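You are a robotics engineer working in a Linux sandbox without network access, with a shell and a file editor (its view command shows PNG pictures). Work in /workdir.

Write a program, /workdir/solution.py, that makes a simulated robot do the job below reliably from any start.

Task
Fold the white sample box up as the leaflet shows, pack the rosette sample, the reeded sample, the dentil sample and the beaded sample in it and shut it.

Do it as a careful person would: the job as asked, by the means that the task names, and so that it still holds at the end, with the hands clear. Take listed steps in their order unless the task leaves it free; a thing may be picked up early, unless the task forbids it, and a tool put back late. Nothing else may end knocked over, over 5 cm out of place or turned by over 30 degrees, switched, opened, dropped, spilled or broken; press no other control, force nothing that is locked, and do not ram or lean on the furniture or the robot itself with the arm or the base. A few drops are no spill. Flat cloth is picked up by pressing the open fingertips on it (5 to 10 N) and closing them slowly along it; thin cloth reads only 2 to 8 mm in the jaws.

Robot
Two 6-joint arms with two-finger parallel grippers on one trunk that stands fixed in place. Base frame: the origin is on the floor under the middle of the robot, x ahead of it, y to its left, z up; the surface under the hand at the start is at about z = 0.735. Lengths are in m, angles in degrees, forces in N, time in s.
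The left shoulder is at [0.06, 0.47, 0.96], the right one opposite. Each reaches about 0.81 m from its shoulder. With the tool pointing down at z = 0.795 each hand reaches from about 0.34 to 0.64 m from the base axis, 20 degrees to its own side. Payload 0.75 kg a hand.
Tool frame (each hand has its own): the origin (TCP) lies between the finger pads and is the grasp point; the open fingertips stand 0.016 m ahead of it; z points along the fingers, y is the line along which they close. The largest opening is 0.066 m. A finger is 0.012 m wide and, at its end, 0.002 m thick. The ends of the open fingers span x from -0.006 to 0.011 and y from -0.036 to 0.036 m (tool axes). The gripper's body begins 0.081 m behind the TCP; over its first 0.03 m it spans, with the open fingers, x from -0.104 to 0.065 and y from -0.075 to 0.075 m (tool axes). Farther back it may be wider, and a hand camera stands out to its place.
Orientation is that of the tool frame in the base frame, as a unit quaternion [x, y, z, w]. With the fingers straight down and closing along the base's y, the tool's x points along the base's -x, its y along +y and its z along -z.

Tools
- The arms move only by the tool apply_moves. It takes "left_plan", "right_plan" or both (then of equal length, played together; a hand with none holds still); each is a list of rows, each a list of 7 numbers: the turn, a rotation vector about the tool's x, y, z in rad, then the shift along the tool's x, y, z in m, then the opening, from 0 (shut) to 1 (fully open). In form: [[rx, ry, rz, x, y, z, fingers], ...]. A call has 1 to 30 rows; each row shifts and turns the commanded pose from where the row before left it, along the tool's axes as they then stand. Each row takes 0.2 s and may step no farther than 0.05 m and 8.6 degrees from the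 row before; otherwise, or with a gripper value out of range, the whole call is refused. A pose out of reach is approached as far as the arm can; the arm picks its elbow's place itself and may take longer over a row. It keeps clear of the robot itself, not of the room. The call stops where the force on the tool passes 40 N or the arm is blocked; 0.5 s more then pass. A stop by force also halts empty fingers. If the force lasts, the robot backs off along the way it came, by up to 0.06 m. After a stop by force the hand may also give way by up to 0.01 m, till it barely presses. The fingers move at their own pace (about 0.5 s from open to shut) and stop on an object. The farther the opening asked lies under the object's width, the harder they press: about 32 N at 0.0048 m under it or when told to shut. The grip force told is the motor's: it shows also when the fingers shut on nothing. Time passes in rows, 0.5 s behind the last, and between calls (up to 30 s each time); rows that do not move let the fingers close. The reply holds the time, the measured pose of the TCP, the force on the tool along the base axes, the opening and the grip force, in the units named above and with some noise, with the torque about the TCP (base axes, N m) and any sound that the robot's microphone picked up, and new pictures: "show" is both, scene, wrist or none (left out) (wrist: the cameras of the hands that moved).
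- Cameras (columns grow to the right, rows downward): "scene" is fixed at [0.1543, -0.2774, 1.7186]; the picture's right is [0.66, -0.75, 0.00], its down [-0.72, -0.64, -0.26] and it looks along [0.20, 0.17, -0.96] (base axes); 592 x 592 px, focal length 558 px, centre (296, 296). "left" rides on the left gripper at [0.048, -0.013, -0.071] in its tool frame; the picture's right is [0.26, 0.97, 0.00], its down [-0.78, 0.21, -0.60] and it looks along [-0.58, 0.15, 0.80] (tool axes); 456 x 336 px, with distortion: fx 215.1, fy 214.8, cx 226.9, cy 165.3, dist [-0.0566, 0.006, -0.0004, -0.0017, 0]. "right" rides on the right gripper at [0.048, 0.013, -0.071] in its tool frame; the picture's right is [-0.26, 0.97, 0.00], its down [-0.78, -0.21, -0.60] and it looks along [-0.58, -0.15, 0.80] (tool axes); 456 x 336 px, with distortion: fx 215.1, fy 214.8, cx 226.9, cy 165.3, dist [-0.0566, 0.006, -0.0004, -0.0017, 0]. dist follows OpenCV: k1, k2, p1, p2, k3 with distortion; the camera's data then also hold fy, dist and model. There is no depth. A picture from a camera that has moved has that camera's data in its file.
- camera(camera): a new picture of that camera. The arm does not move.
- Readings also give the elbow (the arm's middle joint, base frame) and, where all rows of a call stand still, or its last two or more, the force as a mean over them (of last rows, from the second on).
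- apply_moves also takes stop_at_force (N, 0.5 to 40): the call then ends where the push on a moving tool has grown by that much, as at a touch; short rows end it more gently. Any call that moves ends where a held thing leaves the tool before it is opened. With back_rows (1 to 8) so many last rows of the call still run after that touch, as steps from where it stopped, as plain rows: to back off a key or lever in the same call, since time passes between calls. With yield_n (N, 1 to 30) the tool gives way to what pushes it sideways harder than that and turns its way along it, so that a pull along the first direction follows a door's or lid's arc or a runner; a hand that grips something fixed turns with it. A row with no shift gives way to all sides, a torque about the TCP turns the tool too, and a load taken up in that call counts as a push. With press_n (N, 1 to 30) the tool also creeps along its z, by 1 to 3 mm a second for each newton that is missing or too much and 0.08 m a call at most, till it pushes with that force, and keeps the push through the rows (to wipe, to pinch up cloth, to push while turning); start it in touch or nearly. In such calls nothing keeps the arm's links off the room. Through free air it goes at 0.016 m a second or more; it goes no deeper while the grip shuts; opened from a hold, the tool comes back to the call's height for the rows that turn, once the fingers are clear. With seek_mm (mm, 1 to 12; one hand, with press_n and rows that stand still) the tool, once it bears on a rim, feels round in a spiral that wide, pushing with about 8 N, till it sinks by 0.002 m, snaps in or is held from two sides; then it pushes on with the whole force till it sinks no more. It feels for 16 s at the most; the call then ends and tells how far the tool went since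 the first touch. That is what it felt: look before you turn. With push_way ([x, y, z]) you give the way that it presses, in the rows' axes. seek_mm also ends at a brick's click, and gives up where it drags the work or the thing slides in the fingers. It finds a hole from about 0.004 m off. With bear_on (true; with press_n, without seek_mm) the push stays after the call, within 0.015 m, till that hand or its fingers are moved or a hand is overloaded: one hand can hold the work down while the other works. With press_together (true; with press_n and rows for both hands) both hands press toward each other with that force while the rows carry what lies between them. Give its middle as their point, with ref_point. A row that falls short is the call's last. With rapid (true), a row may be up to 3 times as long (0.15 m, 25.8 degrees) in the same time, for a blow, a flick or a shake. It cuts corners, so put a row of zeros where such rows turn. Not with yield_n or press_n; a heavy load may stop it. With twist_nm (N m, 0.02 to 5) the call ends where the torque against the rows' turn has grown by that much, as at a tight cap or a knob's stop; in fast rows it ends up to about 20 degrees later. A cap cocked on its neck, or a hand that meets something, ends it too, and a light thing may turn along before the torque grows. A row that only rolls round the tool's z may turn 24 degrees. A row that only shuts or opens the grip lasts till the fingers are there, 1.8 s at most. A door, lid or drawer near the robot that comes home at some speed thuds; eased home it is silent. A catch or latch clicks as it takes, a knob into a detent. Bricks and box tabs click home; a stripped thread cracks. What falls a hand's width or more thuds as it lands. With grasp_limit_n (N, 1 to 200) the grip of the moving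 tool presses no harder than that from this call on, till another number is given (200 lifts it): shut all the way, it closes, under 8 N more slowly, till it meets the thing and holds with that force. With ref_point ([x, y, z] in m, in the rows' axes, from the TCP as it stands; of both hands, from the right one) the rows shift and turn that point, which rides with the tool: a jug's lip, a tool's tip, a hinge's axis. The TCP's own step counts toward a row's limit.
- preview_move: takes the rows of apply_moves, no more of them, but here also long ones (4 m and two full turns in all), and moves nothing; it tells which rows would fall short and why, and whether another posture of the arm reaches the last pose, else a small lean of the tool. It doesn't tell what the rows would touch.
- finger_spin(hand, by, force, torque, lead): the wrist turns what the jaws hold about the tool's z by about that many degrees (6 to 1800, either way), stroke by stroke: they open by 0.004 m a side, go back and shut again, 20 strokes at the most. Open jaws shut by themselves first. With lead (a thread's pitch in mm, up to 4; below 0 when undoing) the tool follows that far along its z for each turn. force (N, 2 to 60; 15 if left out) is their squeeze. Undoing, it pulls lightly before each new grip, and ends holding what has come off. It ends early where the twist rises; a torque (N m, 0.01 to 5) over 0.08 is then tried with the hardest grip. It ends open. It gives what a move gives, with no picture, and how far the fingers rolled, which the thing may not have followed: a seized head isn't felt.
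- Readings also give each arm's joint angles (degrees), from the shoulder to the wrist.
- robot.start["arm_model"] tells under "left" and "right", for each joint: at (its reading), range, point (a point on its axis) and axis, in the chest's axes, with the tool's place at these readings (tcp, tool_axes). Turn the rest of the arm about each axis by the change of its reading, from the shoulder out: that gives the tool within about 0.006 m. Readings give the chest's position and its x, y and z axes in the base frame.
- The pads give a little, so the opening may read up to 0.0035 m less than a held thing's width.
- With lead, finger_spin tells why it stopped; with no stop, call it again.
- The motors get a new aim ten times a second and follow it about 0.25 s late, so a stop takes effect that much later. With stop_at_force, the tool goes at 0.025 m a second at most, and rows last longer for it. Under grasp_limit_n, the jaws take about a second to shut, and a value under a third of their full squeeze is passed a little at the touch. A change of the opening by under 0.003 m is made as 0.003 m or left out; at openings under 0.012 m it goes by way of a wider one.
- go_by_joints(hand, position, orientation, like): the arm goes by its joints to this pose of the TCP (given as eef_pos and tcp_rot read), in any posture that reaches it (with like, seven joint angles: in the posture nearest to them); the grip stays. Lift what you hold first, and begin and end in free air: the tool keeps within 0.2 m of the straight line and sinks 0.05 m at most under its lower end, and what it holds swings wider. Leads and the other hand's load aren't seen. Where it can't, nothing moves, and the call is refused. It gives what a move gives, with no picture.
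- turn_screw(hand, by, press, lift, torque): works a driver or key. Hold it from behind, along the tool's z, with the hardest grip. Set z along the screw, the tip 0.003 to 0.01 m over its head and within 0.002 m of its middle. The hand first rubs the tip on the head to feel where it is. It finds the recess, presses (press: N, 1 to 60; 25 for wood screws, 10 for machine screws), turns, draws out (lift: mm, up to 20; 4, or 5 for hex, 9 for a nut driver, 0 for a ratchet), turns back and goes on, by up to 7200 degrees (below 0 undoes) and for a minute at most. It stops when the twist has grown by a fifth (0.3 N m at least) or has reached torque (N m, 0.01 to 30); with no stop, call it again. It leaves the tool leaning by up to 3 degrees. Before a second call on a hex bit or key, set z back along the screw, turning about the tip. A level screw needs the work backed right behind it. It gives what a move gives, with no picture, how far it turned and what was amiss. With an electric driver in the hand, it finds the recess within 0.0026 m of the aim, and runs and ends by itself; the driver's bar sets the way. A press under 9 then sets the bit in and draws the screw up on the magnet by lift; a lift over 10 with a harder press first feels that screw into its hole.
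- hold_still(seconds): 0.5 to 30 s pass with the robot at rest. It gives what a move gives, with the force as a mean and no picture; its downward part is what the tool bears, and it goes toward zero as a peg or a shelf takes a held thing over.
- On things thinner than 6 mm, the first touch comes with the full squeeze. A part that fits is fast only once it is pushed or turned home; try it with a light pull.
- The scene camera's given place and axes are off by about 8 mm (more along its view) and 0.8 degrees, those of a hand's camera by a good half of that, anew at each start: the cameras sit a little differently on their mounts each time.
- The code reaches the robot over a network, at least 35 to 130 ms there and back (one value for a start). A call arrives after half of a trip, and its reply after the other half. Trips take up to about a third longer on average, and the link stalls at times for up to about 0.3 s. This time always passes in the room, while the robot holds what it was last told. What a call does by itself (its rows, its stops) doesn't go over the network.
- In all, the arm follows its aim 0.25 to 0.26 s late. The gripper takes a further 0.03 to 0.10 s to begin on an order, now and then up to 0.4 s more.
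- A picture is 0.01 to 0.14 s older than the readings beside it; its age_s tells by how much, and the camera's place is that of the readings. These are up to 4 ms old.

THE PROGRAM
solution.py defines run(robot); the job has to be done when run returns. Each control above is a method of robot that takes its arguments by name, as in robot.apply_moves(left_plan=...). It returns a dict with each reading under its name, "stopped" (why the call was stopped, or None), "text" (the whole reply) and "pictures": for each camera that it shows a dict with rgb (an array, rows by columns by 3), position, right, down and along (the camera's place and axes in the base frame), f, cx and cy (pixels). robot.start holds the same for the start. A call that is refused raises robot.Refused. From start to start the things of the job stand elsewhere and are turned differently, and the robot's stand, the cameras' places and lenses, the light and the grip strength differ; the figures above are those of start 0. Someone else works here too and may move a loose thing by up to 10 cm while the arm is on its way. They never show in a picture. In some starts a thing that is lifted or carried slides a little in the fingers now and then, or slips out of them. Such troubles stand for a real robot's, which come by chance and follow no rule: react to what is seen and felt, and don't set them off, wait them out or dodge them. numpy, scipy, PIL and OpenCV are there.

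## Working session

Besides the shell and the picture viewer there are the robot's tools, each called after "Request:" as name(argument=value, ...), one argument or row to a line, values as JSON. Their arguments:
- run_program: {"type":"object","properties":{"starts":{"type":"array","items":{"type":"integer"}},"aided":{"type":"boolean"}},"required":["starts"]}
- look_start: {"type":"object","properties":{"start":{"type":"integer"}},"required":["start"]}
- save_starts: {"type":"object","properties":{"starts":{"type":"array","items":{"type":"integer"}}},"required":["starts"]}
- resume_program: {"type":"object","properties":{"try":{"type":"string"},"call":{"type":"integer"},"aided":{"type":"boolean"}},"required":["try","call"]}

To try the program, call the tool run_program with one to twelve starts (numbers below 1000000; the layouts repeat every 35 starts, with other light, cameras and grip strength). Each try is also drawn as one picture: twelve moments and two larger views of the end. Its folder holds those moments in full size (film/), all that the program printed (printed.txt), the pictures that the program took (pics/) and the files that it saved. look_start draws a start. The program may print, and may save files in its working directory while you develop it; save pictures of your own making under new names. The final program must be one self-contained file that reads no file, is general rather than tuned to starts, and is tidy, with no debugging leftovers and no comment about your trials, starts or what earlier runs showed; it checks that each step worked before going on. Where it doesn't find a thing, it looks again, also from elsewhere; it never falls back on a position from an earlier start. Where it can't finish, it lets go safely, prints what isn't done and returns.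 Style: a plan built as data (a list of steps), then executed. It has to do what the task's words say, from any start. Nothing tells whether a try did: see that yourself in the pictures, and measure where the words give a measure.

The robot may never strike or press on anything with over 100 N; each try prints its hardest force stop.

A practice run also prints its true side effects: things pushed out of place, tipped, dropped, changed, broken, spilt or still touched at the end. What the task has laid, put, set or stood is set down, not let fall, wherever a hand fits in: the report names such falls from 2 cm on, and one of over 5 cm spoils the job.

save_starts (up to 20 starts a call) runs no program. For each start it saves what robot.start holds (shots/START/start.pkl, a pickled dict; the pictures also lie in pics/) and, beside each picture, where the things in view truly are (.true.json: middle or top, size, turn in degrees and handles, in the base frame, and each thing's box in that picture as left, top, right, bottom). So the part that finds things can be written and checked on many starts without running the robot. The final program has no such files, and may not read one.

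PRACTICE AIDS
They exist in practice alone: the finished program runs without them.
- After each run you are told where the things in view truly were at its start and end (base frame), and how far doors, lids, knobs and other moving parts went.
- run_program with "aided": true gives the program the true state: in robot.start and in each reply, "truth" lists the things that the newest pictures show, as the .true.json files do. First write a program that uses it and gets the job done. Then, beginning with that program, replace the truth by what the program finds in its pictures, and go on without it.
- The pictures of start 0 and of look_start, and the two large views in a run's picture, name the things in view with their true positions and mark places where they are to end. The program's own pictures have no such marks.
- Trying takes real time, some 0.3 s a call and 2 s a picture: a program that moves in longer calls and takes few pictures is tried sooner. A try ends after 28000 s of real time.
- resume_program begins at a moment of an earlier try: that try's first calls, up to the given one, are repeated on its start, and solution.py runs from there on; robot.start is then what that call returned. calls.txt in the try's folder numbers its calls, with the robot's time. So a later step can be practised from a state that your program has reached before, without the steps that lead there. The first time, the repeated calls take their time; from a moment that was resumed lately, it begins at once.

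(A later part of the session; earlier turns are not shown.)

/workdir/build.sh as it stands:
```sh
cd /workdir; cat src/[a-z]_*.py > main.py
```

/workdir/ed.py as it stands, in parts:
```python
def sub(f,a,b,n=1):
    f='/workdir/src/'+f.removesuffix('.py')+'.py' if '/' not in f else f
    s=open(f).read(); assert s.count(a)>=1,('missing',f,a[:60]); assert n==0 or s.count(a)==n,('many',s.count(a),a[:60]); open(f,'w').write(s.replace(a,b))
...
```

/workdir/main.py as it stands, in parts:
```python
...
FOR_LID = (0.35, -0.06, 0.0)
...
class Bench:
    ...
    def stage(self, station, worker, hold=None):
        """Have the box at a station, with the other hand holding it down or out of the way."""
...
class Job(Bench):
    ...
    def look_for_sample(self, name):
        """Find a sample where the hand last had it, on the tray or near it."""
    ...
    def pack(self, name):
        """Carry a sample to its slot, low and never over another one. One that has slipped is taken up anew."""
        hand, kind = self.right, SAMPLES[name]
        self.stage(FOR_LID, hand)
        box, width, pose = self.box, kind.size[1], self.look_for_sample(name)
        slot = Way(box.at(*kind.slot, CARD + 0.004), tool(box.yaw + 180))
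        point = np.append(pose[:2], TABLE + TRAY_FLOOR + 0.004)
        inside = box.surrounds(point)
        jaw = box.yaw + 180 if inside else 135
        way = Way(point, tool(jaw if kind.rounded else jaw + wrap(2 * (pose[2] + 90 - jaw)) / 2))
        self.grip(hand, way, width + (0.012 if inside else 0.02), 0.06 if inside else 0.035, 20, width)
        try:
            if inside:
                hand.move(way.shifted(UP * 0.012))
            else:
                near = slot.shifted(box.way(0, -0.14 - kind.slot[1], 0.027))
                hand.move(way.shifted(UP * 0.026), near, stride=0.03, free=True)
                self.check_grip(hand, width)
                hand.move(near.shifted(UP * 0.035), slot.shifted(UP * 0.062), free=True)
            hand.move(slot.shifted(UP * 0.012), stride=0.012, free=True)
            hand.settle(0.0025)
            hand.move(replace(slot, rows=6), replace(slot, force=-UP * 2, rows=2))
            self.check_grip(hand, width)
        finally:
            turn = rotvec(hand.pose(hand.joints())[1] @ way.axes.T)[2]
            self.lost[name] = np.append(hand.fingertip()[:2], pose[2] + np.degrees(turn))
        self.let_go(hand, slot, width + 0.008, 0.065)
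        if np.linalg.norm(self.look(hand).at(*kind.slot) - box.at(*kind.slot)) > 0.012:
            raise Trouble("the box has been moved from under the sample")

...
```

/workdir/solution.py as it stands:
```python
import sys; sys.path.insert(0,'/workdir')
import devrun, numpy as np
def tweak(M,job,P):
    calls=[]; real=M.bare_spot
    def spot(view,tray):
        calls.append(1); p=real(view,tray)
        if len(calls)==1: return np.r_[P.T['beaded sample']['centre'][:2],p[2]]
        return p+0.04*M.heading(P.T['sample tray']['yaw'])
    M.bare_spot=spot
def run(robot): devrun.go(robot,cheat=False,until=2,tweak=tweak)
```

```bash
cd /workdir; for s in 197 202; do grep -n "== 1 " -A34 runs/065_start$s/log.txt | cut -c1-250; done; python - <<'E'
import re,glob,numpy as np
# samples that changed place on the tray in logged runs
for r in sorted(glob.glob('runs/0[3-6]*_start*/log.txt')):
    st={}; rel={}
    for l in open(r):
        if l.startswith('== ') and 'pack' in l: step=l
        ch=dict((k,np.array([float(x) for x in v.split(',')[:4]])) for k,v in re.findall(r'\b(ros|ree|den|bea|tray)=([-\d.,]+\d)',l))
        if not ch: continue
        old=dict(st); st.update(ch)
        for k in ch:
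            if k!='tray' and k in old and 'tray' in old and abs(ch[k][2]-.748)<.002 and abs(old[k][2]-.748)<.002:
                d=(ch[k][:2]-old[k][:2])-(st['tray'][:2]-old['tray'][:2])
                if .012<np.linalg.norm(d)<.12 and 'tray' not in ch: print(r[5:-8],k,d.round(3),l[:70].strip())
E
```

```text
36:== 1 draw the tray aside call 42 t85 real113
37-  TRAY 43 [ 387.2 -165.6   -6. ] s0.62 [ 0.2 -2.6]
38-44 view_of>picture>travel:363 R e[ 1.4 -0.6  0.1] F[-12  -4  -3] op66.0/0 | 
39-45 look_for_tray>view_of>picture:1026 | 
40-  TRAY 46 [ 387.1 -161.7   -2.5] s0.92 [0.1 1.3]
41-47 view_of>picture>travel:363 R e[1.9 0.4 0.5] F[-6 -4  0] op66.0/0 | 
42-48 look_for_tray>view_of>picture:1026 | 
43-  TRAY 49 [ 387.  -161.4   -2.8] s0.92 [-0.   1.6]
44-  rosette 49 [ 340.6 -201.4    0. ] s0.98 (array([0.6, 0.6]), 3)
45-  reeded 49 [ 429.5 -205.9    1.4] s1.00 (array([-0.5,  1.1]), 0)
46-  dentil 49 [ 344.8 -118.1   -7.6] s1.00 (array([ 0.8, -0.1]), 0)
47-  beaded 49 [ 433.6 -123.3    0.4] s0.88 (array([-0.4, -0.3]), 0)
48-50 drag>press>travel:363 R e[ 0.5 -0.2  1.1] F[2 0 4] op0.0/24 | 
49-51 move_tray>drag>press:376 R e[ 1.8  2.  12. ] F[-6 -7 18] op0.0/24 | bea=0.436,-0.121,0.748,0
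50-52 recover>park>travel:363 R e[-0.3 -0.1 -1.9] F[9 8 0] op65.7/0 | bea=0.435,-0.122,0.748,0
51-TROUBLE
52:== 1 draw the tray aside call 52 t100 real134
53-53 view_of>picture>travel:363 R e[0.5 0.1 0.1] F[-12  -4  -3] op65.7/0 | 
54-54 look_for_tray>view_of>picture:1026 | 
55-  TRAY 55 [ 386.6 -161.8   -2.4] s0.92 [-0.4  1.2]
56-  rosette 55 [ 340.8 -201.6    0. ] s0.98 (array([0.8, 0.4]), 3)
57-  reeded 55 [ 429.6 -206.2    0.9] s1.00 (array([-0.4,  0.8]), 0)
58-  dentil 55 [ 344.6 -118.3   -8. ] s1.00 (array([ 0.6, -0.3]), 0)
59-  beaded 55 [ 434.8 -122.5    0.4] s0.88 (array([-0.2, -0.5]), 0)
60-56 drag>press>travel:363 R e[-2.2  0.2  1.6] F[3 1 4] op0.0/26 | 
61-57 move_tray>drag>press:376 R e[-2.7 -0.2 -1. ] F[-2  0  5] op0.0/26 | 
62-58 drag>press>settle:345 R e[-1.8  0.2 -1.4] F[-11  -9   4] op0.0/26 | 
63-59 drag>press>settle:345 R e[-0.4 -1.  -1.4] F[-1 -1 -8] op0.0/26 | 
64-60 move_tray>drag>press:378 R e[ 2.3 -0.6  0.4] F[-1  0 17] op0.0/26 | tray=0.387,-0.162,0.741,-3
65-61 clear_bench>move_tray>drag:1144 R e[-0.1  2.6  0.4] F[5 3 4] op0.0/26 | ros=0.371,-0.466,0.748,-3 ree=0.461,-0.471,0.748,1 den=0.376,-0.382,0.748,-8 bea=0.467,-0.387,0.748,0 tray=0.418,-0.427,0.741,-3
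66-62 move_tray>drag>lift:389 R e[-1.8 -1.4 -0.8] F[ 0  1 -7] op0.0/25 | ros=0.370,-0.467,0.748,-3 ree=0.460,-0.472,0.748,1 den=0.375,-0.383,0.748,-8 bea=0.466,-0.387,0.748,-1
67-63 view_of>picture>travel:363 R e[0.1 0.2 1. ] F[ 1  0 -7] op65.7/0 | 
68-64 look_for_tray>view_of>picture:1026 | 
69-  TRAY 65 [ 417.6 -426.3   -3.1] s0.92 [-0.4  0.7]
70-== end call 65 t121 real165
40:== 1 draw the tray aside call 46 t110 real136
41-  TRAY 47 [419.6 -90.  -43. ] s0.56 [17.6 -6. ]
42-48 view_of>picture>travel:363 R e[-0.5  0.2 -0.4] F[-16  -9  -4] op65.9/0 | 
43-49 look_for_tray>view_of>picture:1026 | 
44-  TRAY 50 [402.8 -84.8  46. ] s0.92 [ 0.8 -0.8]
45-51 view_of>picture>travel:363 R e[ 1.2  0.5 -1.2] F[18 10  2] op65.9/0 | 
46-52 look_for_tray>view_of>picture:1026 | 
47-  TRAY 53 [401.6 -84.2  46.6] s0.94 [-0.4 -0.2]
48-  rosette 53 [404.6 -23.4   0. ] s0.98 (array([ 0.6, -1.4]), -45)
49-  reeded 53 [342.6 -87.   49.8] s1.00 (array([ 2.6, -1. ]), 1)
50-  dentil 53 [464.1 -81.4  40.3] s1.00 (array([1.1, 0.6]), 0)
51-  beaded 53 [ 401.  -145.    48.7] s0.97 (array([1., 0.]), 1)
52-54 drag>press>travel:363 R e[1.  0.6 1.4] F[3 4 5] op0.0/26 | bea=0.397,-0.105,0.748,-135
53-55 move_tray>drag>press:376 R e[0.5 0.3 0.3] F[4 2 5] op0.0/26 | 
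54-56 move_tray>drag>press:378 R e[ 0.5 -0.1 -0.6] F[ 7  5 19] op0.0/26 | den=0.464,-0.082,0.748,-140
55-57 clear_bench>move_tray>drag:1144 R e[-0.6  4.2 -0.2] F[-11   6  15] op0.0/26 | ros=0.419,-0.364,0.748,-136 ree=0.355,-0.427,0.748,-131 den=0.478,-0.424,0.748,-140 bea=0.411,-0.447,0.748,-136 tray=0.416,-0.425,0.741,-136
56-58 move_tray>drag>lift:389 R e[-1.5  0.3 -0.8] F[-4  1 -8] op0.0/26 | ros=0.419,-0.365,0.748,-136 ree=0.355,-0.428,0.748,-132 den=0.478,-0.425,0.748,-141 tray=0.416,-0.426,0.741,-136
57-59 view_of>picture>travel:363 R e[-1.3  0.3 -5. ] F[-10   3  -5] op65.9/0 | 
58-60 look_for_tray>view_of>picture:1026 | 
59-  TRAY 61 [ 421.2 -424.8   45.6] s0.88 [5.2 1.2]
60-== end call 61 t135 real173
045_start1 ros [-0.002 -0.019] 773 shut>tuck_flap:1543 R e[-1.9 -2.  -4.2] F[-11 -10   3] op55.9/0 |
045_start1 ree [-0.002 -0.018] 773 shut>tuck_flap:1543 R e[-1.9 -2.  -4.2] F[-11 -10   3] op55.9/0 |
045_start1 den [-0.003 -0.018] 773 shut>tuck_flap:1543 R e[-1.9 -2.  -4.2] F[-11 -10   3] op55.9/0 |
045_start1 bea [-0.003 -0.02 ] 773 shut>tuck_flap:1543 R e[-1.9 -2.  -4.2] F[-11 -10   3] op55.9/0 |
045_start1 ros [0.    0.099] 814 push_box_away:1588 R e[ 2.3 -2.8 -2.8] F[ -8 -10   5] op64.2/0 | @
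045_start1 ree [0.001 0.099] 814 push_box_away:1588 R e[ 2.3 -2.8 -2.8] F[ -8 -10   5] op64.2/0 | @
045_start1 den [0.001 0.099] 814 push_box_away:1588 R e[ 2.3 -2.8 -2.8] F[ -8 -10   5] op64.2/0 | @
045_start1 bea [0.    0.099] 814 push_box_away:1588 R e[ 2.3 -2.8 -2.8] F[ -8 -10   5] op64.2/0 | @
045_start27 bea [-0.013  0.051] 714 pack:1479 R e[  68.3 -244.5    1.2] F[-3  0  0] op0.0/12 | bea=0.3
045_start27 ros [-0.001 -0.013] 768 shut>tuck_flap:1543 R e[-1.5 -0.2 -1. ] F[-10  -9   4] op55.8/1 |
045_start27 ree [ 0.    -0.013] 768 shut>tuck_flap:1543 R e[-1.5 -0.2 -1. ] F[-10  -9   4] op55.8/1 |
045_start27 den [ 0.    -0.013] 768 shut>tuck_flap:1543 R e[-1.5 -0.2 -1. ] F[-10  -9   4] op55.8/1 |
045_start27 bea [-0.001 -0.012] 768 shut>tuck_flap:1543 R e[-1.5 -0.2 -1. ] F[-10  -9   4] op55.8/1 |
046_start37 ros [0.002 0.084] 776 push_box_away:1644 R e[-0.7  0.1  0.7] F[-7 -9  6] op66.0/0 | fw=9
046_start37 ree [0.002 0.083] 776 push_box_away:1644 R e[-0.7  0.1  0.7] F[-7 -9  6] op66.0/0 | fw=9
046_start37 den [0.001 0.083] 776 push_box_away:1644 R e[-0.7  0.1  0.7] F[-7 -9  6] op66.0/0 | fw=9
046_start37 bea [0.002 0.083] 776 push_box_away:1644 R e[-0.7  0.1  0.7] F[-7 -9  6] op66.0/0 | fw=9
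046_start42 ros [-0.001  0.094] 804 push_box_away:1644 R e[ 1.2 -0.4  1.9] F[-6 -8  7] op65.9/0 | @=0.
046_start42 ree [-0.001  0.095] 804 push_box_away:1644 R e[ 1.2 -0.4  1.9] F[-6 -8  7] op65.9/0 | @=0.
046_start42 den [-0.002  0.094] 804 push_box_away:1644 R e[ 1.2 -0.4  1.9] F[-6 -8  7] op65.9/0 | @=0.
046_start42 bea [-0.001  0.094] 804 push_box_away:1644 R e[ 1.2 -0.4  1.9] F[-6 -8  7] op65.9/0 | @=0.
046_start45 ros [0.002 0.107] 763 push_box_away:1644 R e[-0.1  0.6 -0.7] F[ -8 -11   5] op65.5/0 | @
046_start45 ree [0.001 0.106] 763 push_box_away:1644 R e[-0.1  0.6 -0.7] F[ -8 -11   5] op65.5/0 | @
046_start45 den [0.001 0.106] 763 push_box_away:1644 R e[-0.1  0.6 -0.7] F[ -8 -11   5] op65.5/0 | @
046_start45 bea [0.001 0.106] 763 push_box_away:1644 R e[-0.1  0.6 -0.7] F[ -8 -11   5] op65.5/0 | @
046_start46 ros [0.001 0.091] 880 push_box_away:1644 R e[-0.8 -0.1  0.6] F[-7 -9  5] op66.1/0 | @=0.
046_start46 ree [0.001 0.091] 880 push_box_away:1644 R e[-0.8 -0.1  0.6] F[-7 -9  5] op66.1/0 | @=0.
046_start46 den [0.001 0.091] 880 push_box_away:1644 R e[-0.8 -0.1  0.6] F[-7 -9  5] op66.1/0 | @=0.
046_start46 bea [0.001 0.09 ] 880 push_box_away:1644 R e[-0.8 -0.1  0.6] F[-7 -9  5] op66.1/0 | @=0.
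048_start38 ros [0.001 0.032] 859 push_box_away:1664 R e[-0.2 -1.5 -0. ] F[-7 -8  4] op65.8/0 | @=0.
048_start38 ree [0.001 0.032] 859 push_box_away:1664 R e[-0.2 -1.5 -0. ] F[-7 -8  4] op65.8/0 | @=0.
048_start38 den [0.001 0.032] 859 push_box_away:1664 R e[-0.2 -1.5 -0. ] F[-7 -8  4] op65.8/0 | @=0.
048_start38 bea [0.    0.032] 859 push_box_away:1664 R e[-0.2 -1.5 -0. ] F[-7 -8  4] op65.8/0 | @=0.
048_start39 den [-0.025  0.014] 54 drag>press>travel:354 R e[0.5 0.7 2.1] F[3 3 4] op0.0/18 | den=0.35
048_start48 ros [0.014 0.001] 754 pack>grip:1155 R e[0.4 1.4 1.2] F[ 0  1 -1] op2.0/21 | bw=37 @=0.3
048_start52 ros [0.    0.034] 799 push_box_away:1664 R e[-0.1 -0.9 -0. ] F[-8 -9  7] op65.6/0 | lf=8
048_start52 ree [0.    0.034] 799 push_box_away:1664 R e[-0.1 -0.9 -0. ] F[-8 -9  7] op65.6/0 | lf=8
048_start52 den [0.    0.034] 799 push_box_away:1664 R e[-0.1 -0.9 -0. ] F[-8 -9  7] op65.6/0 | lf=8
048_start52 bea [0.    0.034] 799 push_box_away:1664 R e[-0.1 -0.9 -0. ] F[-8 -9  7] op65.6/0 | lf=8
048_start53 ros [0.002 0.067] 799 push_box_away:1664 R e[-0.8 -0.1  0.6] F[-7 -8  5] op65.6/0 | @=0.
048_start53 ree [0.002 0.067] 799 push_box_away:1664 R e[-0.8 -0.1  0.6] F[-7 -8  5] op65.6/0 | @=0.
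048_start53 den [0.003 0.067] 799 push_box_away:1664 R e[-0.8 -0.1  0.6] F[-7 -8  5] op65.6/0 | @=0.
048_start53 bea [0.002 0.067] 799 push_box_away:1664 R e[-0.8 -0.1  0.6] F[-7 -8  5] op65.6/0 | @=0.
048_start54 ros [0.001 0.02 ] 785 push_box_away:1664 R e[ 1.  -1.4 -1. ] F[-8 -8  5] op66.1/0 | @=0.
048_start54 ree [0.001 0.019] 785 push_box_away:1664 R e[ 1.  -1.4 -1. ] F[-8 -8  5] op66.1/0 | @=0.
048_start54 den [0.   0.02] 785 push_box_away:1664 R e[ 1.  -1.4 -1. ] F[-8 -8  5] op66.1/0 | @=0.
048_start54 bea [0.   0.02] 785 push_box_away:1664 R e[ 1.  -1.4 -1. ] F[-8 -8  5] op66.1/0 | @=0.
051_start48 ros [0.002 0.06 ] 869 push_box_away:1699 R e[-0.1 -0.7 -0.3] F[-8 -9  6] op65.7/0 | @=0.
051_start48 ree [0.001 0.058] 869 push_box_away:1699 R e[-0.1 -0.7 -0.3] F[-8 -9  6] op65.7/0 | @=0.
051_start48 den [0.001 0.059] 869 push_box_away:1699 R e[-0.1 -0.7 -0.3] F[-8 -9  6] op65.7/0 | @=0.
051_start48 bea [0.001 0.058] 869 push_box_away:1699 R e[-0.1 -0.7 -0.3] F[-8 -9  6] op65.7/0 | @=0.
053_start59 ros [0.    0.021] 746 push_box_away:1710 R e[-0.3 -2.2 -0.8] F[-7 -8  5] op65.9/0 | @=0.
053_start59 ree [0.    0.021] 746 push_box_away:1710 R e[-0.3 -2.2 -0.8] F[-7 -8  5] op65.9/0 | @=0.
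053_start59 den [0.001 0.021] 746 push_box_away:1710 R e[-0.3 -2.2 -0.8] F[-7 -8  5] op65.9/0 | @=0.
053_start59 bea [0.001 0.021] 746 push_box_away:1710 R e[-0.3 -2.2 -0.8] F[-7 -8  5] op65.9/0 | @=0.
053_start60 ros [0.001 0.022] 780 push_box_away:1710 R e[-0.9 -0.9 -1.4] F[-10  -9   6] op65.6/0 | @
053_start60 ree [0.001 0.022] 780 push_box_away:1710 R e[-0.9 -0.9 -1.4] F[-10  -9   6] op65.6/0 | @
053_start60 den [0.    0.022] 780 push_box_away:1710 R e[-0.9 -0.9 -1.4] F[-10  -9   6] op65.6/0 | @
053_start60 bea [0.001 0.022] 780 push_box_away:1710 R e[-0.9 -0.9 -1.4] F[-10  -9   6] op65.6/0 | @
053_start61 ree [-0.001  0.012] 778 push_box_away:1710 R e[ 0.6 -2.6 -2.9] F[-9 -9  6] op65.9/0 | @=0.
053_start64 ros [0.    0.055] 768 push_box_away:1710 R e[-0.2 -0.5 -0.4] F[-7 -9  6] op65.8/0 | @=0.
053_start64 ree [-0.001  0.055] 768 push_box_away:1710 R e[-0.2 -0.5 -0.4] F[-7 -9  6] op65.8/0 | @=0.
053_start64 den [0.    0.056] 768 push_box_away:1710 R e[-0.2 -0.5 -0.4] F[-7 -9  6] op65.8/0 | @=0.
053_start64 bea [0.    0.056] 768 push_box_away:1710 R e[-0.2 -0.5 -0.4] F[-7 -9  6] op65.8/0 | @=0.
054_start60 ree [-0.009  0.038] 61 drag>press>travel:360 R e[-0.3 -1.2 -0. ] F[0 0 6] op0.0/25 | ree=0
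060_start176 bea [-0.037  0.084] 677 pack:1590 R e[ 52.  -98.2   0. ] F[1 0 2] op0.0/15 | bea=0.434,-0.
060_start176 ros [0.002 0.084] 755 push_box_away:1715 R e[-0.2 -1.2 -0.7] F[ -8 -10   6] op66.0/0 | @
060_start176 ree [0.002 0.084] 755 push_box_away:1715 R e[-0.2 -1.2 -0.7] F[ -8 -10   6] op66.0/0 | @
060_start176 den [0.002 0.083] 755 push_box_away:1715 R e[-0.2 -1.2 -0.7] F[ -8 -10   6] op66.0/0 | @
060_start176 bea [0.001 0.084] 755 push_box_away:1715 R e[-0.2 -1.2 -0.7] F[ -8 -10   6] op66.0/0 | @
060_start177 ros [0.002 0.079] 833 push_box_away:1715 R e[-0.2 -1.3 -2.3] F[-8 -9  6] op66.0/0 | @=0.
060_start177 ree [0.002 0.079] 833 push_box_away:1715 R e[-0.2 -1.3 -2.3] F[-8 -9  6] op66.0/0 | @=0.
060_start177 den [0.002 0.079] 833 push_box_away:1715 R e[-0.2 -1.3 -2.3] F[-8 -9  6] op66.0/0 | @=0.
060_start177 bea [0.002 0.079] 833 push_box_away:1715 R e[-0.2 -1.3 -2.3] F[-8 -9  6] op66.0/0 | @=0.
060_start178 ros [0.    0.034] 777 push_box_away:1715 R e[ 1.1 -0.9 -1. ] F[-6 -8  6] op65.5/0 | @=0.
060_start178 ree [0.    0.034] 777 push_box_away:1715 R e[ 1.1 -0.9 -1. ] F[-6 -8  6] op65.5/0 | @=0.
060_start178 den [0.    0.034] 777 push_box_away:1715 R e[ 1.1 -0.9 -1. ] F[-6 -8  6] op65.5/0 | @=0.
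060_start178 bea [0.    0.034] 777 push_box_away:1715 R e[ 1.1 -0.9 -1. ] F[-6 -8  6] op65.5/0 | @=0.
060_start182 ros [0.003 0.092] 752 push_box_away:1715 R e[-0.2 -1.   0.1] F[ -7 -10   6] op65.8/0 | @
060_start182 ree [0.004 0.092] 752 push_box_away:1715 R e[-0.2 -1.   0.1] F[ -7 -10   6] op65.8/0 | @
060_start182 den [0.003 0.092] 752 push_box_away:1715 R e[-0.2 -1.   0.1] F[ -7 -10   6] op65.8/0 | @
060_start182 bea [0.003 0.092] 752 push_box_away:1715 R e[-0.2 -1.   0.1] F[ -7 -10   6] op65.8/0 | @
060_start185 ros [0.004 0.109] 757 push_box_away:1715 R e[-0.  -0.2  0.2] F[ -8 -10   5] op65.9/0 | @
060_start185 ree [0.005 0.109] 757 push_box_away:1715 R e[-0.  -0.2  0.2] F[ -8 -10   5] op65.9/0 | @
060_start185 den [0.004 0.109] 757 push_box_away:1715 R e[-0.  -0.2  0.2] F[ -8 -10   5] op65.9/0 | @
060_start185 bea [0.004 0.109] 757 push_box_away:1715 R e[-0.  -0.2  0.2] F[ -8 -10   5] op65.9/0 | @
060_start186 ros [0.004 0.089] 738 push_box_away:1715 R e[ 3.7 -0.7  0.6] F[-7 -9  5] op65.8/0 | @=0.
060_start186 ree [0.004 0.088] 738 push_box_away:1715 R e[ 3.7 -0.7  0.6] F[-7 -9  5] op65.8/0 | @=0.
060_start186 den [0.003 0.089] 738 push_box_away:1715 R e[ 3.7 -0.7  0.6] F[-7 -9  5] op65.8/0 | @=0.
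060_start186 bea [0.003 0.088] 738 push_box_away:1715 R e[ 3.7 -0.7  0.6] F[-7 -9  5] op65.8/0 | @=0.
060_start188 ros [-0.001  0.056] 797 push_box_away:1715 R e[ 0.9 -2.9 -1.4] F[ -9 -10   6] op66.0/0 | @
060_start188 ree [-0.001  0.056] 797 push_box_away:1715 R e[ 0.9 -2.9 -1.4] F[ -9 -10   6] op66.0/0 | @
060_start188 den [-0.002  0.056] 797 push_box_away:1715 R e[ 0.9 -2.9 -1.4] F[ -9 -10   6] op66.0/0 | @
060_start188 bea [-0.001  0.057] 797 push_box_away:1715 R e[ 0.9 -2.9 -1.4] F[ -9 -10   6] op66.0/0 | @
065_start202 bea [-0.003  0.04 ] 54 drag>press>travel:363 R e[1.  0.6 1.4] F[3 4 5] op0.0/26 | bea=0.39
```

```bash
cd /workdir; cat > /tmp/e.py <<'E'
def sub(F,a,b):
    F='/workdir/src/'+F; s=open(F).read(); assert s.count(a)==1,a; open(F,'w').write(s.replace(a,b))
sub('f_fold.py','''        self.stage(FOR_LID, hand)
        box, width, pose = self.box, kind.size[1], self.look_for_sample(name)
''','''        self.stage(FOR_LID, hand)
        spare = 0.01 if name in self.patterns else 0.02         # for a second grip, which may lack room
        box, width, pose = self.box, kind.size[1], self.look_for_sample(name)
''')
sub('f_fold.py','''width + (0.012 if inside else 0.02), 0.06''','''width + spare, 0.06''')
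E
python /tmp/e.py; sh build.sh; awk 'length>120' main.py; cp main.py /tmp/final_v5.py; cp main.py solution.py; diff /tmp/final_v4.py main.py; python mock3.py 0,14 2>&1 | tail -8
```

```text
318c318
<         """Go through ways. After a move in free air the arm's sag is measured anew."""
---
>         """Go through ways. A move through free air has to arrive, and shows the arm's sag anew."""
324a325,327
>             if self.fingertip()[2] > self.fingertip(self.aim)[2] + 0.008:
>                 self.unstrain()
>                 raise Trouble("the fingers have come down on something")
821a825,836
> def bare_spot(view, tray):
>     """The point of the tray's floor that is nearest to its middle and well clear of the samples."""
>     offsets = np.array([(x, y, 0) for x in range(-60, 61, 5) for y in range(-60, 61, 5)]) / 1000
>     points, room = offsets @ yawed(tray[2]).T + [*tray[:2], TABLE + TRAY_FLOOR], 0.02
>     for name, kind in SAMPLES.items():
>         pose, score = find_sample(view, name, tray, 0.11)
>         if score > 0.7:
>             beyond = np.abs((points - pose) @ yawed(pose[2]))[:, :2] - kind.size[:2] / 2
>             room = np.minimum(room, np.linalg.norm(np.maximum(beyond, 0), axis=1))
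>     return points[np.argmax(room - 0.05 * np.linalg.norm(offsets, axis=1))]
> 
> 
1204a1220
>         """Bring the tray's pose up to date, and return a picture that shows it well."""
1213c1229
<                     return pose
---
>                     return view
1218c1234
<         """Draw the tray along with a fingertip set in its middle."""
---
>         """Draw the tray along with a fingertip set between the samples."""
1220,1221c1236,1238
<             pose = self.look_for_tray()
<             if np.linalg.norm(pose[:2] - goal[:2]) < 0.015:
---
>             view = self.look_for_tray()
>             shift = np.append(goal[:2] - self.tray[:2], 0)
>             if np.linalg.norm(shift) < 0.015:
1223,1224c1240,1242
<             self.tray = np.append(goal[:2], pose[2])
<             self.drag(self.right, *(np.append(end[:2], TABLE + TRAY_FLOOR) for end in (pose, goal)), tool(120))
---
>             spot = bare_spot(view, self.tray)
>             self.drag(self.right, spot, spot + shift, tool(120))
>             self.tray = self.tray + shift
1274c1292,1293
<             self.tray_home = self.look_for_tray()
---
>             self.look_for_tray()
>             self.tray_home = self.tray
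1332,1333c1351,1352
<         hand.approach(way(0, 0.06).shifted(UP * 0.008, rows=0), 0.026)
<         hand.move(way(0, 0.04).shifted(UP * 0.0055, rows=4))
---
>         hand.approach(way(0, 0.06).shifted(UP * 0.008, opening=0.028, rows=0), 0.026)
>         hand.move(way(0, 0.04).shifted(UP * 0.0055, opening=0.028, rows=4))
1577a1597
>         spare = 0.01 if name in self.patterns else 0.02         # for a second grip, which may lack room
1584c1604
<         self.grip(hand, way, width + (0.012 if inside else 0.02), 0.06 if inside else 0.035, 20, width)
---
>         self.grip(hand, way, width + spare, 0.06 if inside else 0.035, 20, width)
0 calls 435 pics 119 t 1152
  [7, 11, 6] fold the right wing ['left'] {'body-box': 2} ['fold_wing:1545', 'roll_panel:1375']
  [7, 11, 6] pack the reeded sample ['right'] {'leaflet': -53} ['close_view:1569', 'view_of:1033', 'travel:363']
  [7, 11, 6] pack the reeded sample ['right'] {'leaflet': -53} ['pack:1604', 'grip:1199', 'travel:363']
  [7, 11, 6] shut the box ['left'] {'body-box': 2} ['shut:1707', 'lower_lid:1648']
  [7, 11, 6] shut the box ['left'] {'body-box': 1} ['shut:1707', 'lower_lid:1653']
  [7, 11, 6] make room for the tray ['right'] {'body-box': 2} ['push_box_away:1735']
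14 calls 472 pics 123 t 1243
```

Request:
run_program(
  starts=[203,204,205,206,207,208,209,210,211,212,213,214],
)

```text
start 203: the program ran to its end; ended at 1670 s after 806 calls; force stops 0; side effects: none; picture: runs/066_start203/film.png
truly, at the start (base frame, m): white sample box middle [0.432, 0.167, 0.736], turned -9.0 degrees; rosette sample middle [0.441, -0.24, 0.748], turned 92.0 degrees; white sample box inside top [0.432, 0.169, 0.738], turned -9.0 degrees; reeded sample middle [0.439, -0.15, 0.748], turned 96.0 degrees; dentil sample middle [0.357, -0.242, 0.748], turned 87.0 degrees; beaded sample middle [0.355, -0.152, 0.748], turned 95.0 degrees; white sample box left front ear middle [0.303, 0.089, 0.736], turned to -0.0 degrees (shut 90.0, open 0.0); white sample box left side middle [0.318, 0.185, 0.736], turned to 0.0 degrees (shut 90.0, open 0.0); white sample box front wall middle [0.417, 0.073, 0.736], turned to -0.0 degrees (shut 90.0, open 0.0); white sample box wall top middle [0.413, 0.047, 0.736], turned to -0.0 degrees (shut 90.0, open 0.0); sample tray middle [0.398, -0.196, 0.741], turned 92.0 degrees; white sample box inner wall middle [0.409, 0.021, 0.736], turned to 0.0 degrees (shut 90.0, open 0.0); white sample box left back ear middle [0.333, 0.278, 0.736], turned to 0.0 degrees (shut 90.0, open 0.0); white sample box back wall middle [0.446, 0.262, 0.736], turned to -0.0 degrees (shut 90.0, open 0.0); white sample box right front ear middle [0.531, 0.054, 0.736], turned to -0.0 degrees (shut 90.0, open 0.0); white sample box right side middle [0.546, 0.15, 0.736], turned to 0.0 degrees (shut 90.0, open 0.0)
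truly, at the end (base frame, m): sample tray middle [0.401, -0.201, 0.741], turned 91.0 degrees; white sample box back wall middle [0.354, 0.109, 0.76], turned to 87.3 degrees (shut 90.0, open 0.0); white sample box lid middle [0.351, 0.043, 0.783], turned to 93.0 degrees (shut 90.0, open 0.0); white sample box wall top middle [0.347, -0.032, 0.784], turned to 89.0 degrees (shut 90.0, open 0.0); white sample box front wall middle [0.347, -0.036, 0.76], turned to 89.4 degrees (shut 90.0, open 0.0); white sample box left lid wing middle [0.263, 0.045, 0.765], turned to 87.9 degrees (shut 90.0, open 0.0); white sample box inner wall middle [0.347, -0.028, 0.761], turned to 90.2 degrees (shut 90.0, open 0.0); white sample box left side middle [0.259, 0.04, 0.76], turned to 89.3 degrees (shut 90.0, open 0.0); white sample box lid flap middle [0.347, -0.024, 0.764], turned to 86.5 degrees (shut 90.0, open 0.0); white sample box right side middle [0.442, 0.032, 0.76], turned to 89.3 degrees (shut 90.0, open 0.0)
truly, parts that move: white sample box left front ear turns from 90 (shut) to 0 (open) degrees: -0 at the start, -31.9 to 146.2 on the way, 89.6 at the end; white sample box left side turns from 90 (shut) to 0 (open) degrees: 0 at the start, 0 to 147.6 on the way, 89.3 at the end; white sample box front wall turns from 90 (shut) to 0 (open) degrees: -0 at the start, -2.6 to 90.6 on the way, 89.4 at the end; white sample box wall top turns from 90 (shut) to 0 (open) degrees: -0 at the start, -0.4 to 92 on the way, 89 at the end; white sample box inner wall turns from 90 (shut) to 0 (open) degrees: 0 at the start, -0.3 to 109.7 on the way, 90.2 at the end; white sample box left back ear turns from 90 (shut) to 0 (open) degrees: 0 at the start, -31.9 to 146.3 on the way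, 89.4 at the end; white sample box back wall turns from 90 (shut) to 0 (open) degrees: -0 at the start, -0.8 to 90.5 on the way, 87.3 at the end; white sample box right front ear turns from 90 (shut) to 0 (open) degrees: -0 at the start, -24.8 to 145.8 on the way, 89.6 at the end
The box is folded, packed and shut.

start 204: the program ran to its end; ended at 1724 s after 839 calls; force stops 0; side effects: none; picture: runs/066_start204/film.png
truly, at the start (base frame, m): white sample box middle [0.362, 0.154, 0.736], turned -126.0 degrees; rosette sample middle [0.508, -0.191, 0.748], turned -172.0 degrees; white sample box inside top [0.363, 0.153, 0.738], turned -126.0 degrees; reeded sample middle [0.419, -0.203, 0.748], turned -168.0 degrees; dentil sample middle [0.519, -0.274, 0.748], turned -177.0 degrees; beaded sample middle [0.43, -0.286, 0.748], turned -169.0 degrees; white sample box right back ear middle [0.372, 0.005, 0.736], turned to 0.0 degrees (shut 90.0, open 0.0); white sample box right side middle [0.295, 0.06, 0.736], turned to 0.0 degrees (shut 90.0, open 0.0); white sample box back wall middle [0.439, 0.098, 0.736], turned to -0.0 degrees (shut 90.0, open 0.0); sample tray middle [0.469, -0.239, 0.741], turned -172.0 degrees; white sample box right lid wing middle [0.453, -0.041, 0.736], turned to 0.0 degrees (shut 90.0, open 0.0); white sample box lid middle [0.512, 0.046, 0.736], turned to 0.0 degrees (shut 90.0, open 0.0); white sample box right front ear middle [0.216, 0.117, 0.736], turned to -0.0 degrees (shut 90.0, open 0.0); white sample box front wall middle [0.284, 0.209, 0.736], turned to -0.0 degrees (shut 90.0, open 0.0); white sample box wall top middle [0.263, 0.225, 0.736], turned to -0.0 degrees (shut 90.0,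 open 0.0); white sample box left back ear middle [0.506, 0.192, 0.736], turned to 0.0 degrees (shut 90.0, open 0.0)
truly, at the end (base frame, m): white sample box middle [0.356, -0.006, 0.736], turned -1.0 degrees; rosette sample middle [0.313, 0.031, 0.747], turned -128.0 degrees; white sample box inside top [0.356, -0.004, 0.738], turned -1.0 degrees; reeded sample middle [0.404, 0.023, 0.747], turned -91.0 degrees; dentil sample middle [0.309, -0.03, 0.747], turned -91.0 degrees; beaded sample middle [0.361, -0.03, 0.747], turned -91.0 degrees; sample tray middle [0.475, -0.244, 0.741], turned -173.0 degrees; white sample box wall top middle [0.355, -0.074, 0.784], turned to 85.2 degrees (shut 90.0, open 0.0); white sample box front wall middle [0.355, -0.078, 0.76], turned to 89.4 degrees (shut 90.0, open 0.0); white sample box inner wall middle [0.355, -0.071, 0.761], turned to 93.9 degrees (shut 90.0, open 0.0); white sample box lid flap middle [0.355, -0.066, 0.764], turned to 86.7 degrees (shut 90.0, open 0.0); white sample box left front ear middle [0.292, -0.073, 0.76], turned to 89.6 degrees (shut 90.0, open 0.0); white sample box back wall middle [0.358, 0.067, 0.76], turned to 87.3 degrees (shut 90.0, open 0.0); white sample box left back ear middle [0.292, 0.064, 0.76], turned to 89.4 degrees (shut 90.0, open 0.0); white sample box right back ear middle [0.423, 0.061, 0.76], turned to 89.4 degrees (shut 90.0, open 0.0); white sample box lid middle [0.357, 0.001, 0.783], turned to 92.9 degrees (shut 90.0, open 0.0)
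truly, parts that move: white sample box right back ear turns from 90 (shut) to 0 (open) degrees: 0 at the start, -37.4 to 148 on the way, 89.4 at the end; white sample box right side turns from 90 (shut) to 0 (open) degrees: 0 at the start, 0 to 148.8 on the way, 89.2 at the end; white sample box back wall turns from 90 (shut) to 0 (open) degrees: -0 at the start, -0.9 to 90.6 on the way, 87.3 at the end; white sample box right lid wing turns from 90 (shut) to 0 (open) degrees: 0 at the start, 0 to 150.3 on the way, 88.7 at the end; white sample box lid turns from 90 (shut) to 0 (open) degrees: 0 at the start, -3.3 to 92.9 on the way, 92.9 at the end; white sample box right front ear turns from 90 (shut) to 0 (open) degrees: -0 at the start, -37.4 to 146.3 on the way, 89.6 at the end; white sample box front wall turns from 90 (shut) to 0 (open) degrees: -0 at the start, -0.9 to 90.6 on the way, 89.4 at the end; white sample box wall top turns from 90 (shut) to 0 (open) degrees: -0 at the start, -0.5 to 87.5 on the way, 85.2 at the end
The box is folded, packed and shut.

start 205: the program ran to its end; ended at 1733 s after 830 calls; force stops 0; side effects: none; picture: runs/066_start205/film.png
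truly, at the start (base frame, m): white sample box middle [0.333, 0.149, 0.736], turned -10.0 degrees; rosette sample middle [0.388, -0.24, 0.748], turned 152.0 degrees; white sample box inside top [0.333, 0.151, 0.738], turned -10.0 degrees; reeded sample middle [0.308, -0.198, 0.748], turned 156.0 degrees; dentil sample middle [0.348, -0.314, 0.748], turned 147.0 degrees; beaded sample middle [0.269, -0.272, 0.748], turned 155.0 degrees; white sample box wall top middle [0.312, 0.029, 0.736], turned to -0.0 degrees (shut 90.0, open 0.0); white sample box front wall middle [0.316, 0.055, 0.736], turned to -0.0 degrees (shut 90.0, open 0.0); white sample box inner wall middle [0.307, 0.003, 0.736], turned to 0.0 degrees (shut 90.0, open 0.0); white sample box left front ear middle [0.203, 0.073, 0.736], turned to -0.0 degrees (shut 90.0, open 0.0); white sample box left side middle [0.219, 0.169, 0.736], turned to 0.0 degrees (shut 90.0, open 0.0); white sample box right front ear middle [0.429, 0.033, 0.736], turned to -0.0 degrees (shut 90.0, open 0.0); sample tray middle [0.328, -0.256, 0.741], turned 152.0 degrees; white sample box right side middle [0.446, 0.129, 0.736], turned to 0.0 degrees (shut 90.0, open 0.0); white sample box back wall middle [0.349, 0.243, 0.736], turned to -0.0 degrees (shut 90.0, open 0.0); white sample box left back ear middle [0.236, 0.262, 0.736], turned to 0.0 degrees (shut 90.0, open 0.0)
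truly, at the end (base frame, m): white sample box middle [0.35, -0.025, 0.736], turned -2.0 degrees; rosette sample middle [0.306, 0.008, 0.747], turned -166.0 degrees; white sample box inside top [0.35, -0.024, 0.738], turned -2.0 degrees; reeded sample middle [0.399, 0.0, 0.747], turned -92.0 degrees; dentil sample middle [0.302, -0.048, 0.747], turned -92.0 degrees; beaded sample middle [0.355, -0.049, 0.747], turned -92.0 degrees; sample tray middle [0.327, -0.261, 0.741], turned 152.0 degrees; white sample box wall top middle [0.348, -0.094, 0.784], turned to 84.3 degrees (shut 90.0, open 0.0); white sample box front wall middle [0.348, -0.097, 0.76], turned to 89.4 degrees (shut 90.0, open 0.0); white sample box inner wall middle [0.348, -0.09, 0.761], turned to 94.8 degrees (shut 90.0, open 0.0); white sample box lid flap middle [0.348, -0.086, 0.764], turned to 86.8 degrees (shut 90.0, open 0.0); white sample box left front ear middle [0.285, -0.092, 0.76], turned to 89.6 degrees (shut 90.0, open 0.0); white sample box back wall middle [0.352, 0.047, 0.76], turned to 87.3 degrees (shut 90.0, open 0.0); white sample box left back ear middle [0.286, 0.045, 0.76], turned to 89.4 degrees (shut 90.0, open 0.0); white sample box lid middle [0.35, -0.018, 0.783], turned to 92.8 degrees (shut 90.0, open 0.0); white sample box right back ear middle [0.417, 0.041, 0.76], turned to 89.4 degrees (shut 90.0, open 0.0)
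truly, parts that move: white sample box wall top turns from 90 (shut) to 0 (open) degrees: -0 at the start, -0.6 to 86.9 on the way, 84.3 at the end; white sample box front wall turns from 90 (shut) to 0 (open) degrees: -0 at the start, -1.4 to 90.6 on the way, 89.4 at the end; white sample box inner wall turns from 90 (shut) to 0 (open) degrees: 0 at the start, 0 to 128.2 on the way, 94.8 at the end; white sample box left front ear turns from 90 (shut) to 0 (open) degrees: -0 at the start, -26.6 to 145 on the way, 89.6 at the end; white sample box left side turns from 90 (shut) to 0 (open) degrees: 0 at the start, 0 to 146.2 on the way, 89.2 at the end; white sample box right front ear turns from 90 (shut) to 0 (open) degrees: -0 at the start, -37.7 to 145.3 on the way, 89.6 at the end; white sample box right side turns from 90 (shut) to 0 (open) degrees: 0 at the start, 0 to 148.9 on the way, 89.3 at the end; white sample box back wall turns from 90 (shut) to 0 (open) degrees: -0 at the start, -1.2 to 90.6 on the way, 87.3 at the end
The box is folded, packed and shut.

start 206: the program ran to its end; ended at 1630 s after 757 calls; force stops 0; side effects: none; picture: runs/066_start206/film.png
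truly, at the start (base frame, m): white sample box middle [0.35, 0.092, 0.736], turned -70.0 degrees; rosette sample middle [0.351, -0.181, 0.748], turned -60.0 degrees; white sample box inside top [0.352, 0.093, 0.738], turned -70.0 degrees; reeded sample middle [0.396, -0.259, 0.748], turned -56.0 degrees; dentil sample middle [0.424, -0.139, 0.748], turned -65.0 degrees; beaded sample middle [0.469, -0.217, 0.748], turned -57.0 degrees; white sample box front wall middle [0.261, 0.06, 0.736], turned to -0.0 degrees (shut 90.0, open 0.0); white sample box wall top middle [0.235, 0.051, 0.736], turned to -0.0 degrees (shut 90.0, open 0.0); white sample box inner wall middle [0.21, 0.042, 0.736], turned to 0.0 degrees (shut 90.0, open 0.0); white sample box right front ear middle [0.297, -0.049, 0.736], turned to -0.0 degrees (shut 90.0, open 0.0); white sample box right side middle [0.389, -0.016, 0.736], turned to 0.0 degrees (shut 90.0, open 0.0); sample tray middle [0.41, -0.199, 0.741], turned -60.0 degrees; white sample box left front ear middle [0.22, 0.168, 0.736], turned to -0.0 degrees (shut 90.0, open 0.0); white sample box left side middle [0.312, 0.201, 0.736], turned to 0.0 degrees (shut 90.0, open 0.0); white sample box back wall middle [0.44, 0.124, 0.736], turned to -0.0 degrees (shut 90.0, open 0.0); white sample box right back ear middle [0.478, 0.015, 0.736], turned to 0.0 degrees (shut 90.0, open 0.0)
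truly, at the end (base frame, m): sample tray middle [0.412, -0.204, 0.741], turned -61.0 degrees; white sample box back wall middle [0.359, 0.106, 0.76], turned to 87.3 degrees (shut 90.0, open 0.0); white sample box lid middle [0.356, 0.04, 0.784], turned to 92.4 degrees (shut 90.0, open 0.0); white sample box wall top middle [0.353, -0.036, 0.784], turned to 84.8 degrees (shut 90.0, open 0.0); white sample box left lid wing middle [0.269, 0.041, 0.766], turned to 89.1 degrees (shut 90.0, open 0.0); white sample box front wall middle [0.353, -0.039, 0.76], turned to 89.4 degrees (shut 90.0, open 0.0); white sample box inner wall middle [0.353, -0.032, 0.761], turned to 94.4 degrees (shut 90.0, open 0.0); white sample box left side middle [0.264, 0.037, 0.76], turned to 89.2 degrees (shut 90.0, open 0.0); white sample box right side middle [0.447, 0.029, 0.76], turned to 89.2 degrees (shut 90.0, open 0.0)
truly, parts that move: white sample box front wall turns from 90 (shut) to 0 (open) degrees: -0 at the start, -1.7 to 90.6 on the way, 89.4 at the end; white sample box wall top turns from 90 (shut) to 0 (open) degrees: -0 at the start, -0.4 to 87.3 on the way, 84.8 at the end; white sample box inner wall turns from 90 (shut) to 0 (open) degrees: 0 at the start, 0 to 128.1 on the way, 94.4 at the end; white sample box right front ear turns from 90 (shut) to 0 (open) degrees: -0 at the start, -28.2 to 145.9 on the way, 89.6 at the end; white sample box right side turns from 90 (shut) to 0 (open) degrees: 0 at the start, 0 to 147 on the way, 89.2 at the end; white sample box left front ear turns from 90 (shut) to 0 (open) degrees: -0 at the start, -31.9 to 145.7 on the way, 89.6 at the end; white sample box left side turns from 90 (shut) to 0 (open) degrees: 0 at the start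, 0 to 147.6 on the way, 89.2 at the end; white sample box back wall turns from 90 (shut) to 0 (open) degrees: -0 at the start, -1.4 to 90.6 on the way, 87.3 at the end
The box is folded, packed and shut.

start 207: the program ran to its end; ended at 1634 s after 789 calls; force stops 0; side effects: none; picture: runs/066_start207/film.png
truly, at the start (base frame, m): white sample box middle [0.395, 0.126, 0.736], turned -11.0 degrees; rosette sample middle [0.457, -0.25, 0.748], turned 97.0 degrees; white sample box inside top [0.395, 0.127, 0.738], turned -11.0 degrees; reeded sample middle [0.445, -0.16, 0.748], turned 101.0 degrees; dentil sample middle [0.373, -0.26, 0.748], turned 92.0 degrees; beaded sample middle [0.362, -0.171, 0.748], turned 100.0 degrees; white sample box front wall middle [0.377, 0.032, 0.736], turned to -0.0 degrees (shut 90.0, open 0.0); white sample box wall top middle [0.372, 0.006, 0.736], turned to -0.0 degrees (shut 90.0, open 0.0); white sample box left front ear middle [0.263, 0.051, 0.736], turned to -0.0 degrees (shut 90.0, open 0.0); sample tray middle [0.409, -0.21, 0.741], turned 97.0 degrees; white sample box inner wall middle [0.367, -0.02, 0.736], turned to 0.0 degrees (shut 90.0, open 0.0); white sample box left side middle [0.282, 0.147, 0.736], turned to 0.0 degrees (shut 90.0, open 0.0); white sample box right front ear middle [0.489, 0.008, 0.736], turned to -0.0 degrees (shut 90.0, open 0.0); white sample box back wall middle [0.413, 0.219, 0.736], turned to -0.0 degrees (shut 90.0, open 0.0); white sample box right side middle [0.508, 0.104, 0.736], turned to 0.0 degrees (shut 90.0, open 0.0); white sample box left back ear middle [0.3, 0.24, 0.736], turned to 0.0 degrees (shut 90.0, open 0.0)
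truly, at the end (base frame, m): white sample box middle [0.351, 0.021, 0.736], turned -1.0 degrees; rosette sample middle [0.307, 0.057, 0.747], turned 142.0 degrees; white sample box inside top [0.351, 0.022, 0.738], turned -1.0 degrees; reeded sample middle [0.397, 0.05, 0.747], turned 89.0 degrees; dentil sample middle [0.304, -0.002, 0.747], turned 90.0 degrees; beaded sample middle [0.356, -0.003, 0.747], turned 89.0 degrees; sample tray middle [0.415, -0.216, 0.741], turned 97.0 degrees; white sample box back wall middle [0.352, 0.093, 0.76], turned to 87.3 degrees (shut 90.0, open 0.0); white sample box left back ear middle [0.286, 0.09, 0.76], turned to 89.4 degrees (shut 90.0, open 0.0); white sample box right back ear middle [0.417, 0.088, 0.76], turned to 89.4 degrees (shut 90.0, open 0.0); white sample box wall top middle [0.35, -0.048, 0.783], turned to 92.4 degrees (shut 90.0, open 0.0); white sample box front wall middle [0.35, -0.051, 0.76], turned to 89.4 degrees (shut 90.0, open 0.0); white sample box inner wall middle [0.35, -0.044, 0.76], turned to 86.8 degrees (shut 90.0, open 0.0); white sample box left front ear middle [0.287, -0.047, 0.76], turned to 89.6 degrees (shut 90.0, open 0.0); white sample box lid flap middle [0.35, -0.04, 0.764], turned to 86.6 degrees (shut 90.0, open 0.0); white sample box lid middle [0.351, 0.028, 0.783], turned to 92.9 degrees (shut 90.0, open 0.0)
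truly, parts that move: white sample box front wall turns from 90 (shut) to 0 (open) degrees: -0 at the start, -0.8 to 90.2 on the way, 89.4 at the end; white sample box wall top turns from 90 (shut) to 0 (open) degrees: -0 at the start, -0.8 to 97.6 on the way, 92.4 at the end; white sample box left front ear turns from 90 (shut) to 0 (open) degrees: -0 at the start, -21.4 to 146.1 on the way, 89.6 at the end; white sample box inner wall turns from 90 (shut) to 0 (open) degrees: 0 at the start, 0 to 109.4 on the way, 86.8 at the end; white sample box left side turns from 90 (shut) to 0 (open) degrees: 0 at the start, 0 to 143.7 on the way, 89.5 at the end; white sample box right front ear turns from 90 (shut) to 0 (open) degrees: -0 at the start, -28 to 145.7 on the way, 89.6 at the end; white sample box back wall turns from 90 (shut) to 0 (open) degrees: -0 at the start, -1.7 to 90.5 on the way, 87.3 at the end; white sample box right side turns from 90 (shut) to 0 (open) degrees: 0 at the start, 0 to 146.9 on the way, 89.5 at the end
The box is folded, packed and shut.

start 208: the program ran to its end; ended at 1609 s after 775 calls; force stops 0; side effects: none; picture: runs/066_start208/film.png
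truly, at the start (base frame, m): white sample box middle [0.358, 0.204, 0.736], turned -53.0 degrees; rosette sample middle [0.344, -0.195, 0.748], turned 72.0 degrees; white sample box inside top [0.359, 0.205, 0.738], turned -53.0 degrees; reeded sample middle [0.372, -0.109, 0.748], turned 76.0 degrees; dentil sample middle [0.264, -0.169, 0.748], turned 67.0 degrees; beaded sample middle [0.292, -0.083, 0.748], turned 75.0 degrees; white sample box back wall middle [0.434, 0.261, 0.736], turned to -0.0 degrees (shut 90.0, open 0.0); white sample box lid middle [0.505, 0.316, 0.736], turned to 0.0 degrees (shut 90.0, open 0.0); white sample box right back ear middle [0.503, 0.17, 0.736], turned to 0.0 degrees (shut 90.0, open 0.0); white sample box left back ear middle [0.363, 0.352, 0.736], turned to 0.0 degrees (shut 90.0, open 0.0); white sample box right lid wing middle [0.571, 0.235, 0.736], turned to 0.0 degrees (shut 90.0, open 0.0); white sample box right side middle [0.428, 0.112, 0.736], turned to 0.0 degrees (shut 90.0, open 0.0); white sample box left lid wing middle [0.444, 0.401, 0.736], turned to 0.0 degrees (shut 90.0, open 0.0); white sample box left side middle [0.288, 0.295, 0.736], turned to 0.0 degrees (shut 90.0, open 0.0); sample tray middle [0.318, -0.139, 0.741], turned 72.0 degrees; white sample box lid flap middle [0.573, 0.368, 0.736], turned to 0.0 degrees (shut 90.0, open 0.0)
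truly, at the end (base frame, m): white sample box back wall middle [0.343, 0.164, 0.76], turned to 87.3 degrees (shut 90.0, open 0.0); sample tray middle [0.318, -0.142, 0.741], turned 71.0 degrees; white sample box lid middle [0.345, 0.099, 0.783], turned to 93.0 degrees (shut 90.0, open 0.0); white sample box left lid wing middle [0.257, 0.093, 0.765], turned to 88.0 degrees (shut 90.0, open 0.0); white sample box left side middle [0.253, 0.089, 0.76], turned to 89.3 degrees (shut 90.0, open 0.0); white sample box right side middle [0.437, 0.095, 0.76], turned to 89.4 degrees (shut 90.0, open 0.0); white sample box wall top middle [0.347, 0.023, 0.784], turned to 90.6 degrees (shut 90.0, open 0.0); white sample box lid flap middle [0.347, 0.032, 0.764], turned to 86.5 degrees (shut 90.0, open 0.0); white sample box inner wall middle [0.347, 0.027, 0.76], turned to 88.6 degrees (shut 90.0, open 0.0); white sample box front wall middle [0.347, 0.02, 0.76], turned to 89.4 degrees (shut 90.0, open 0.0)
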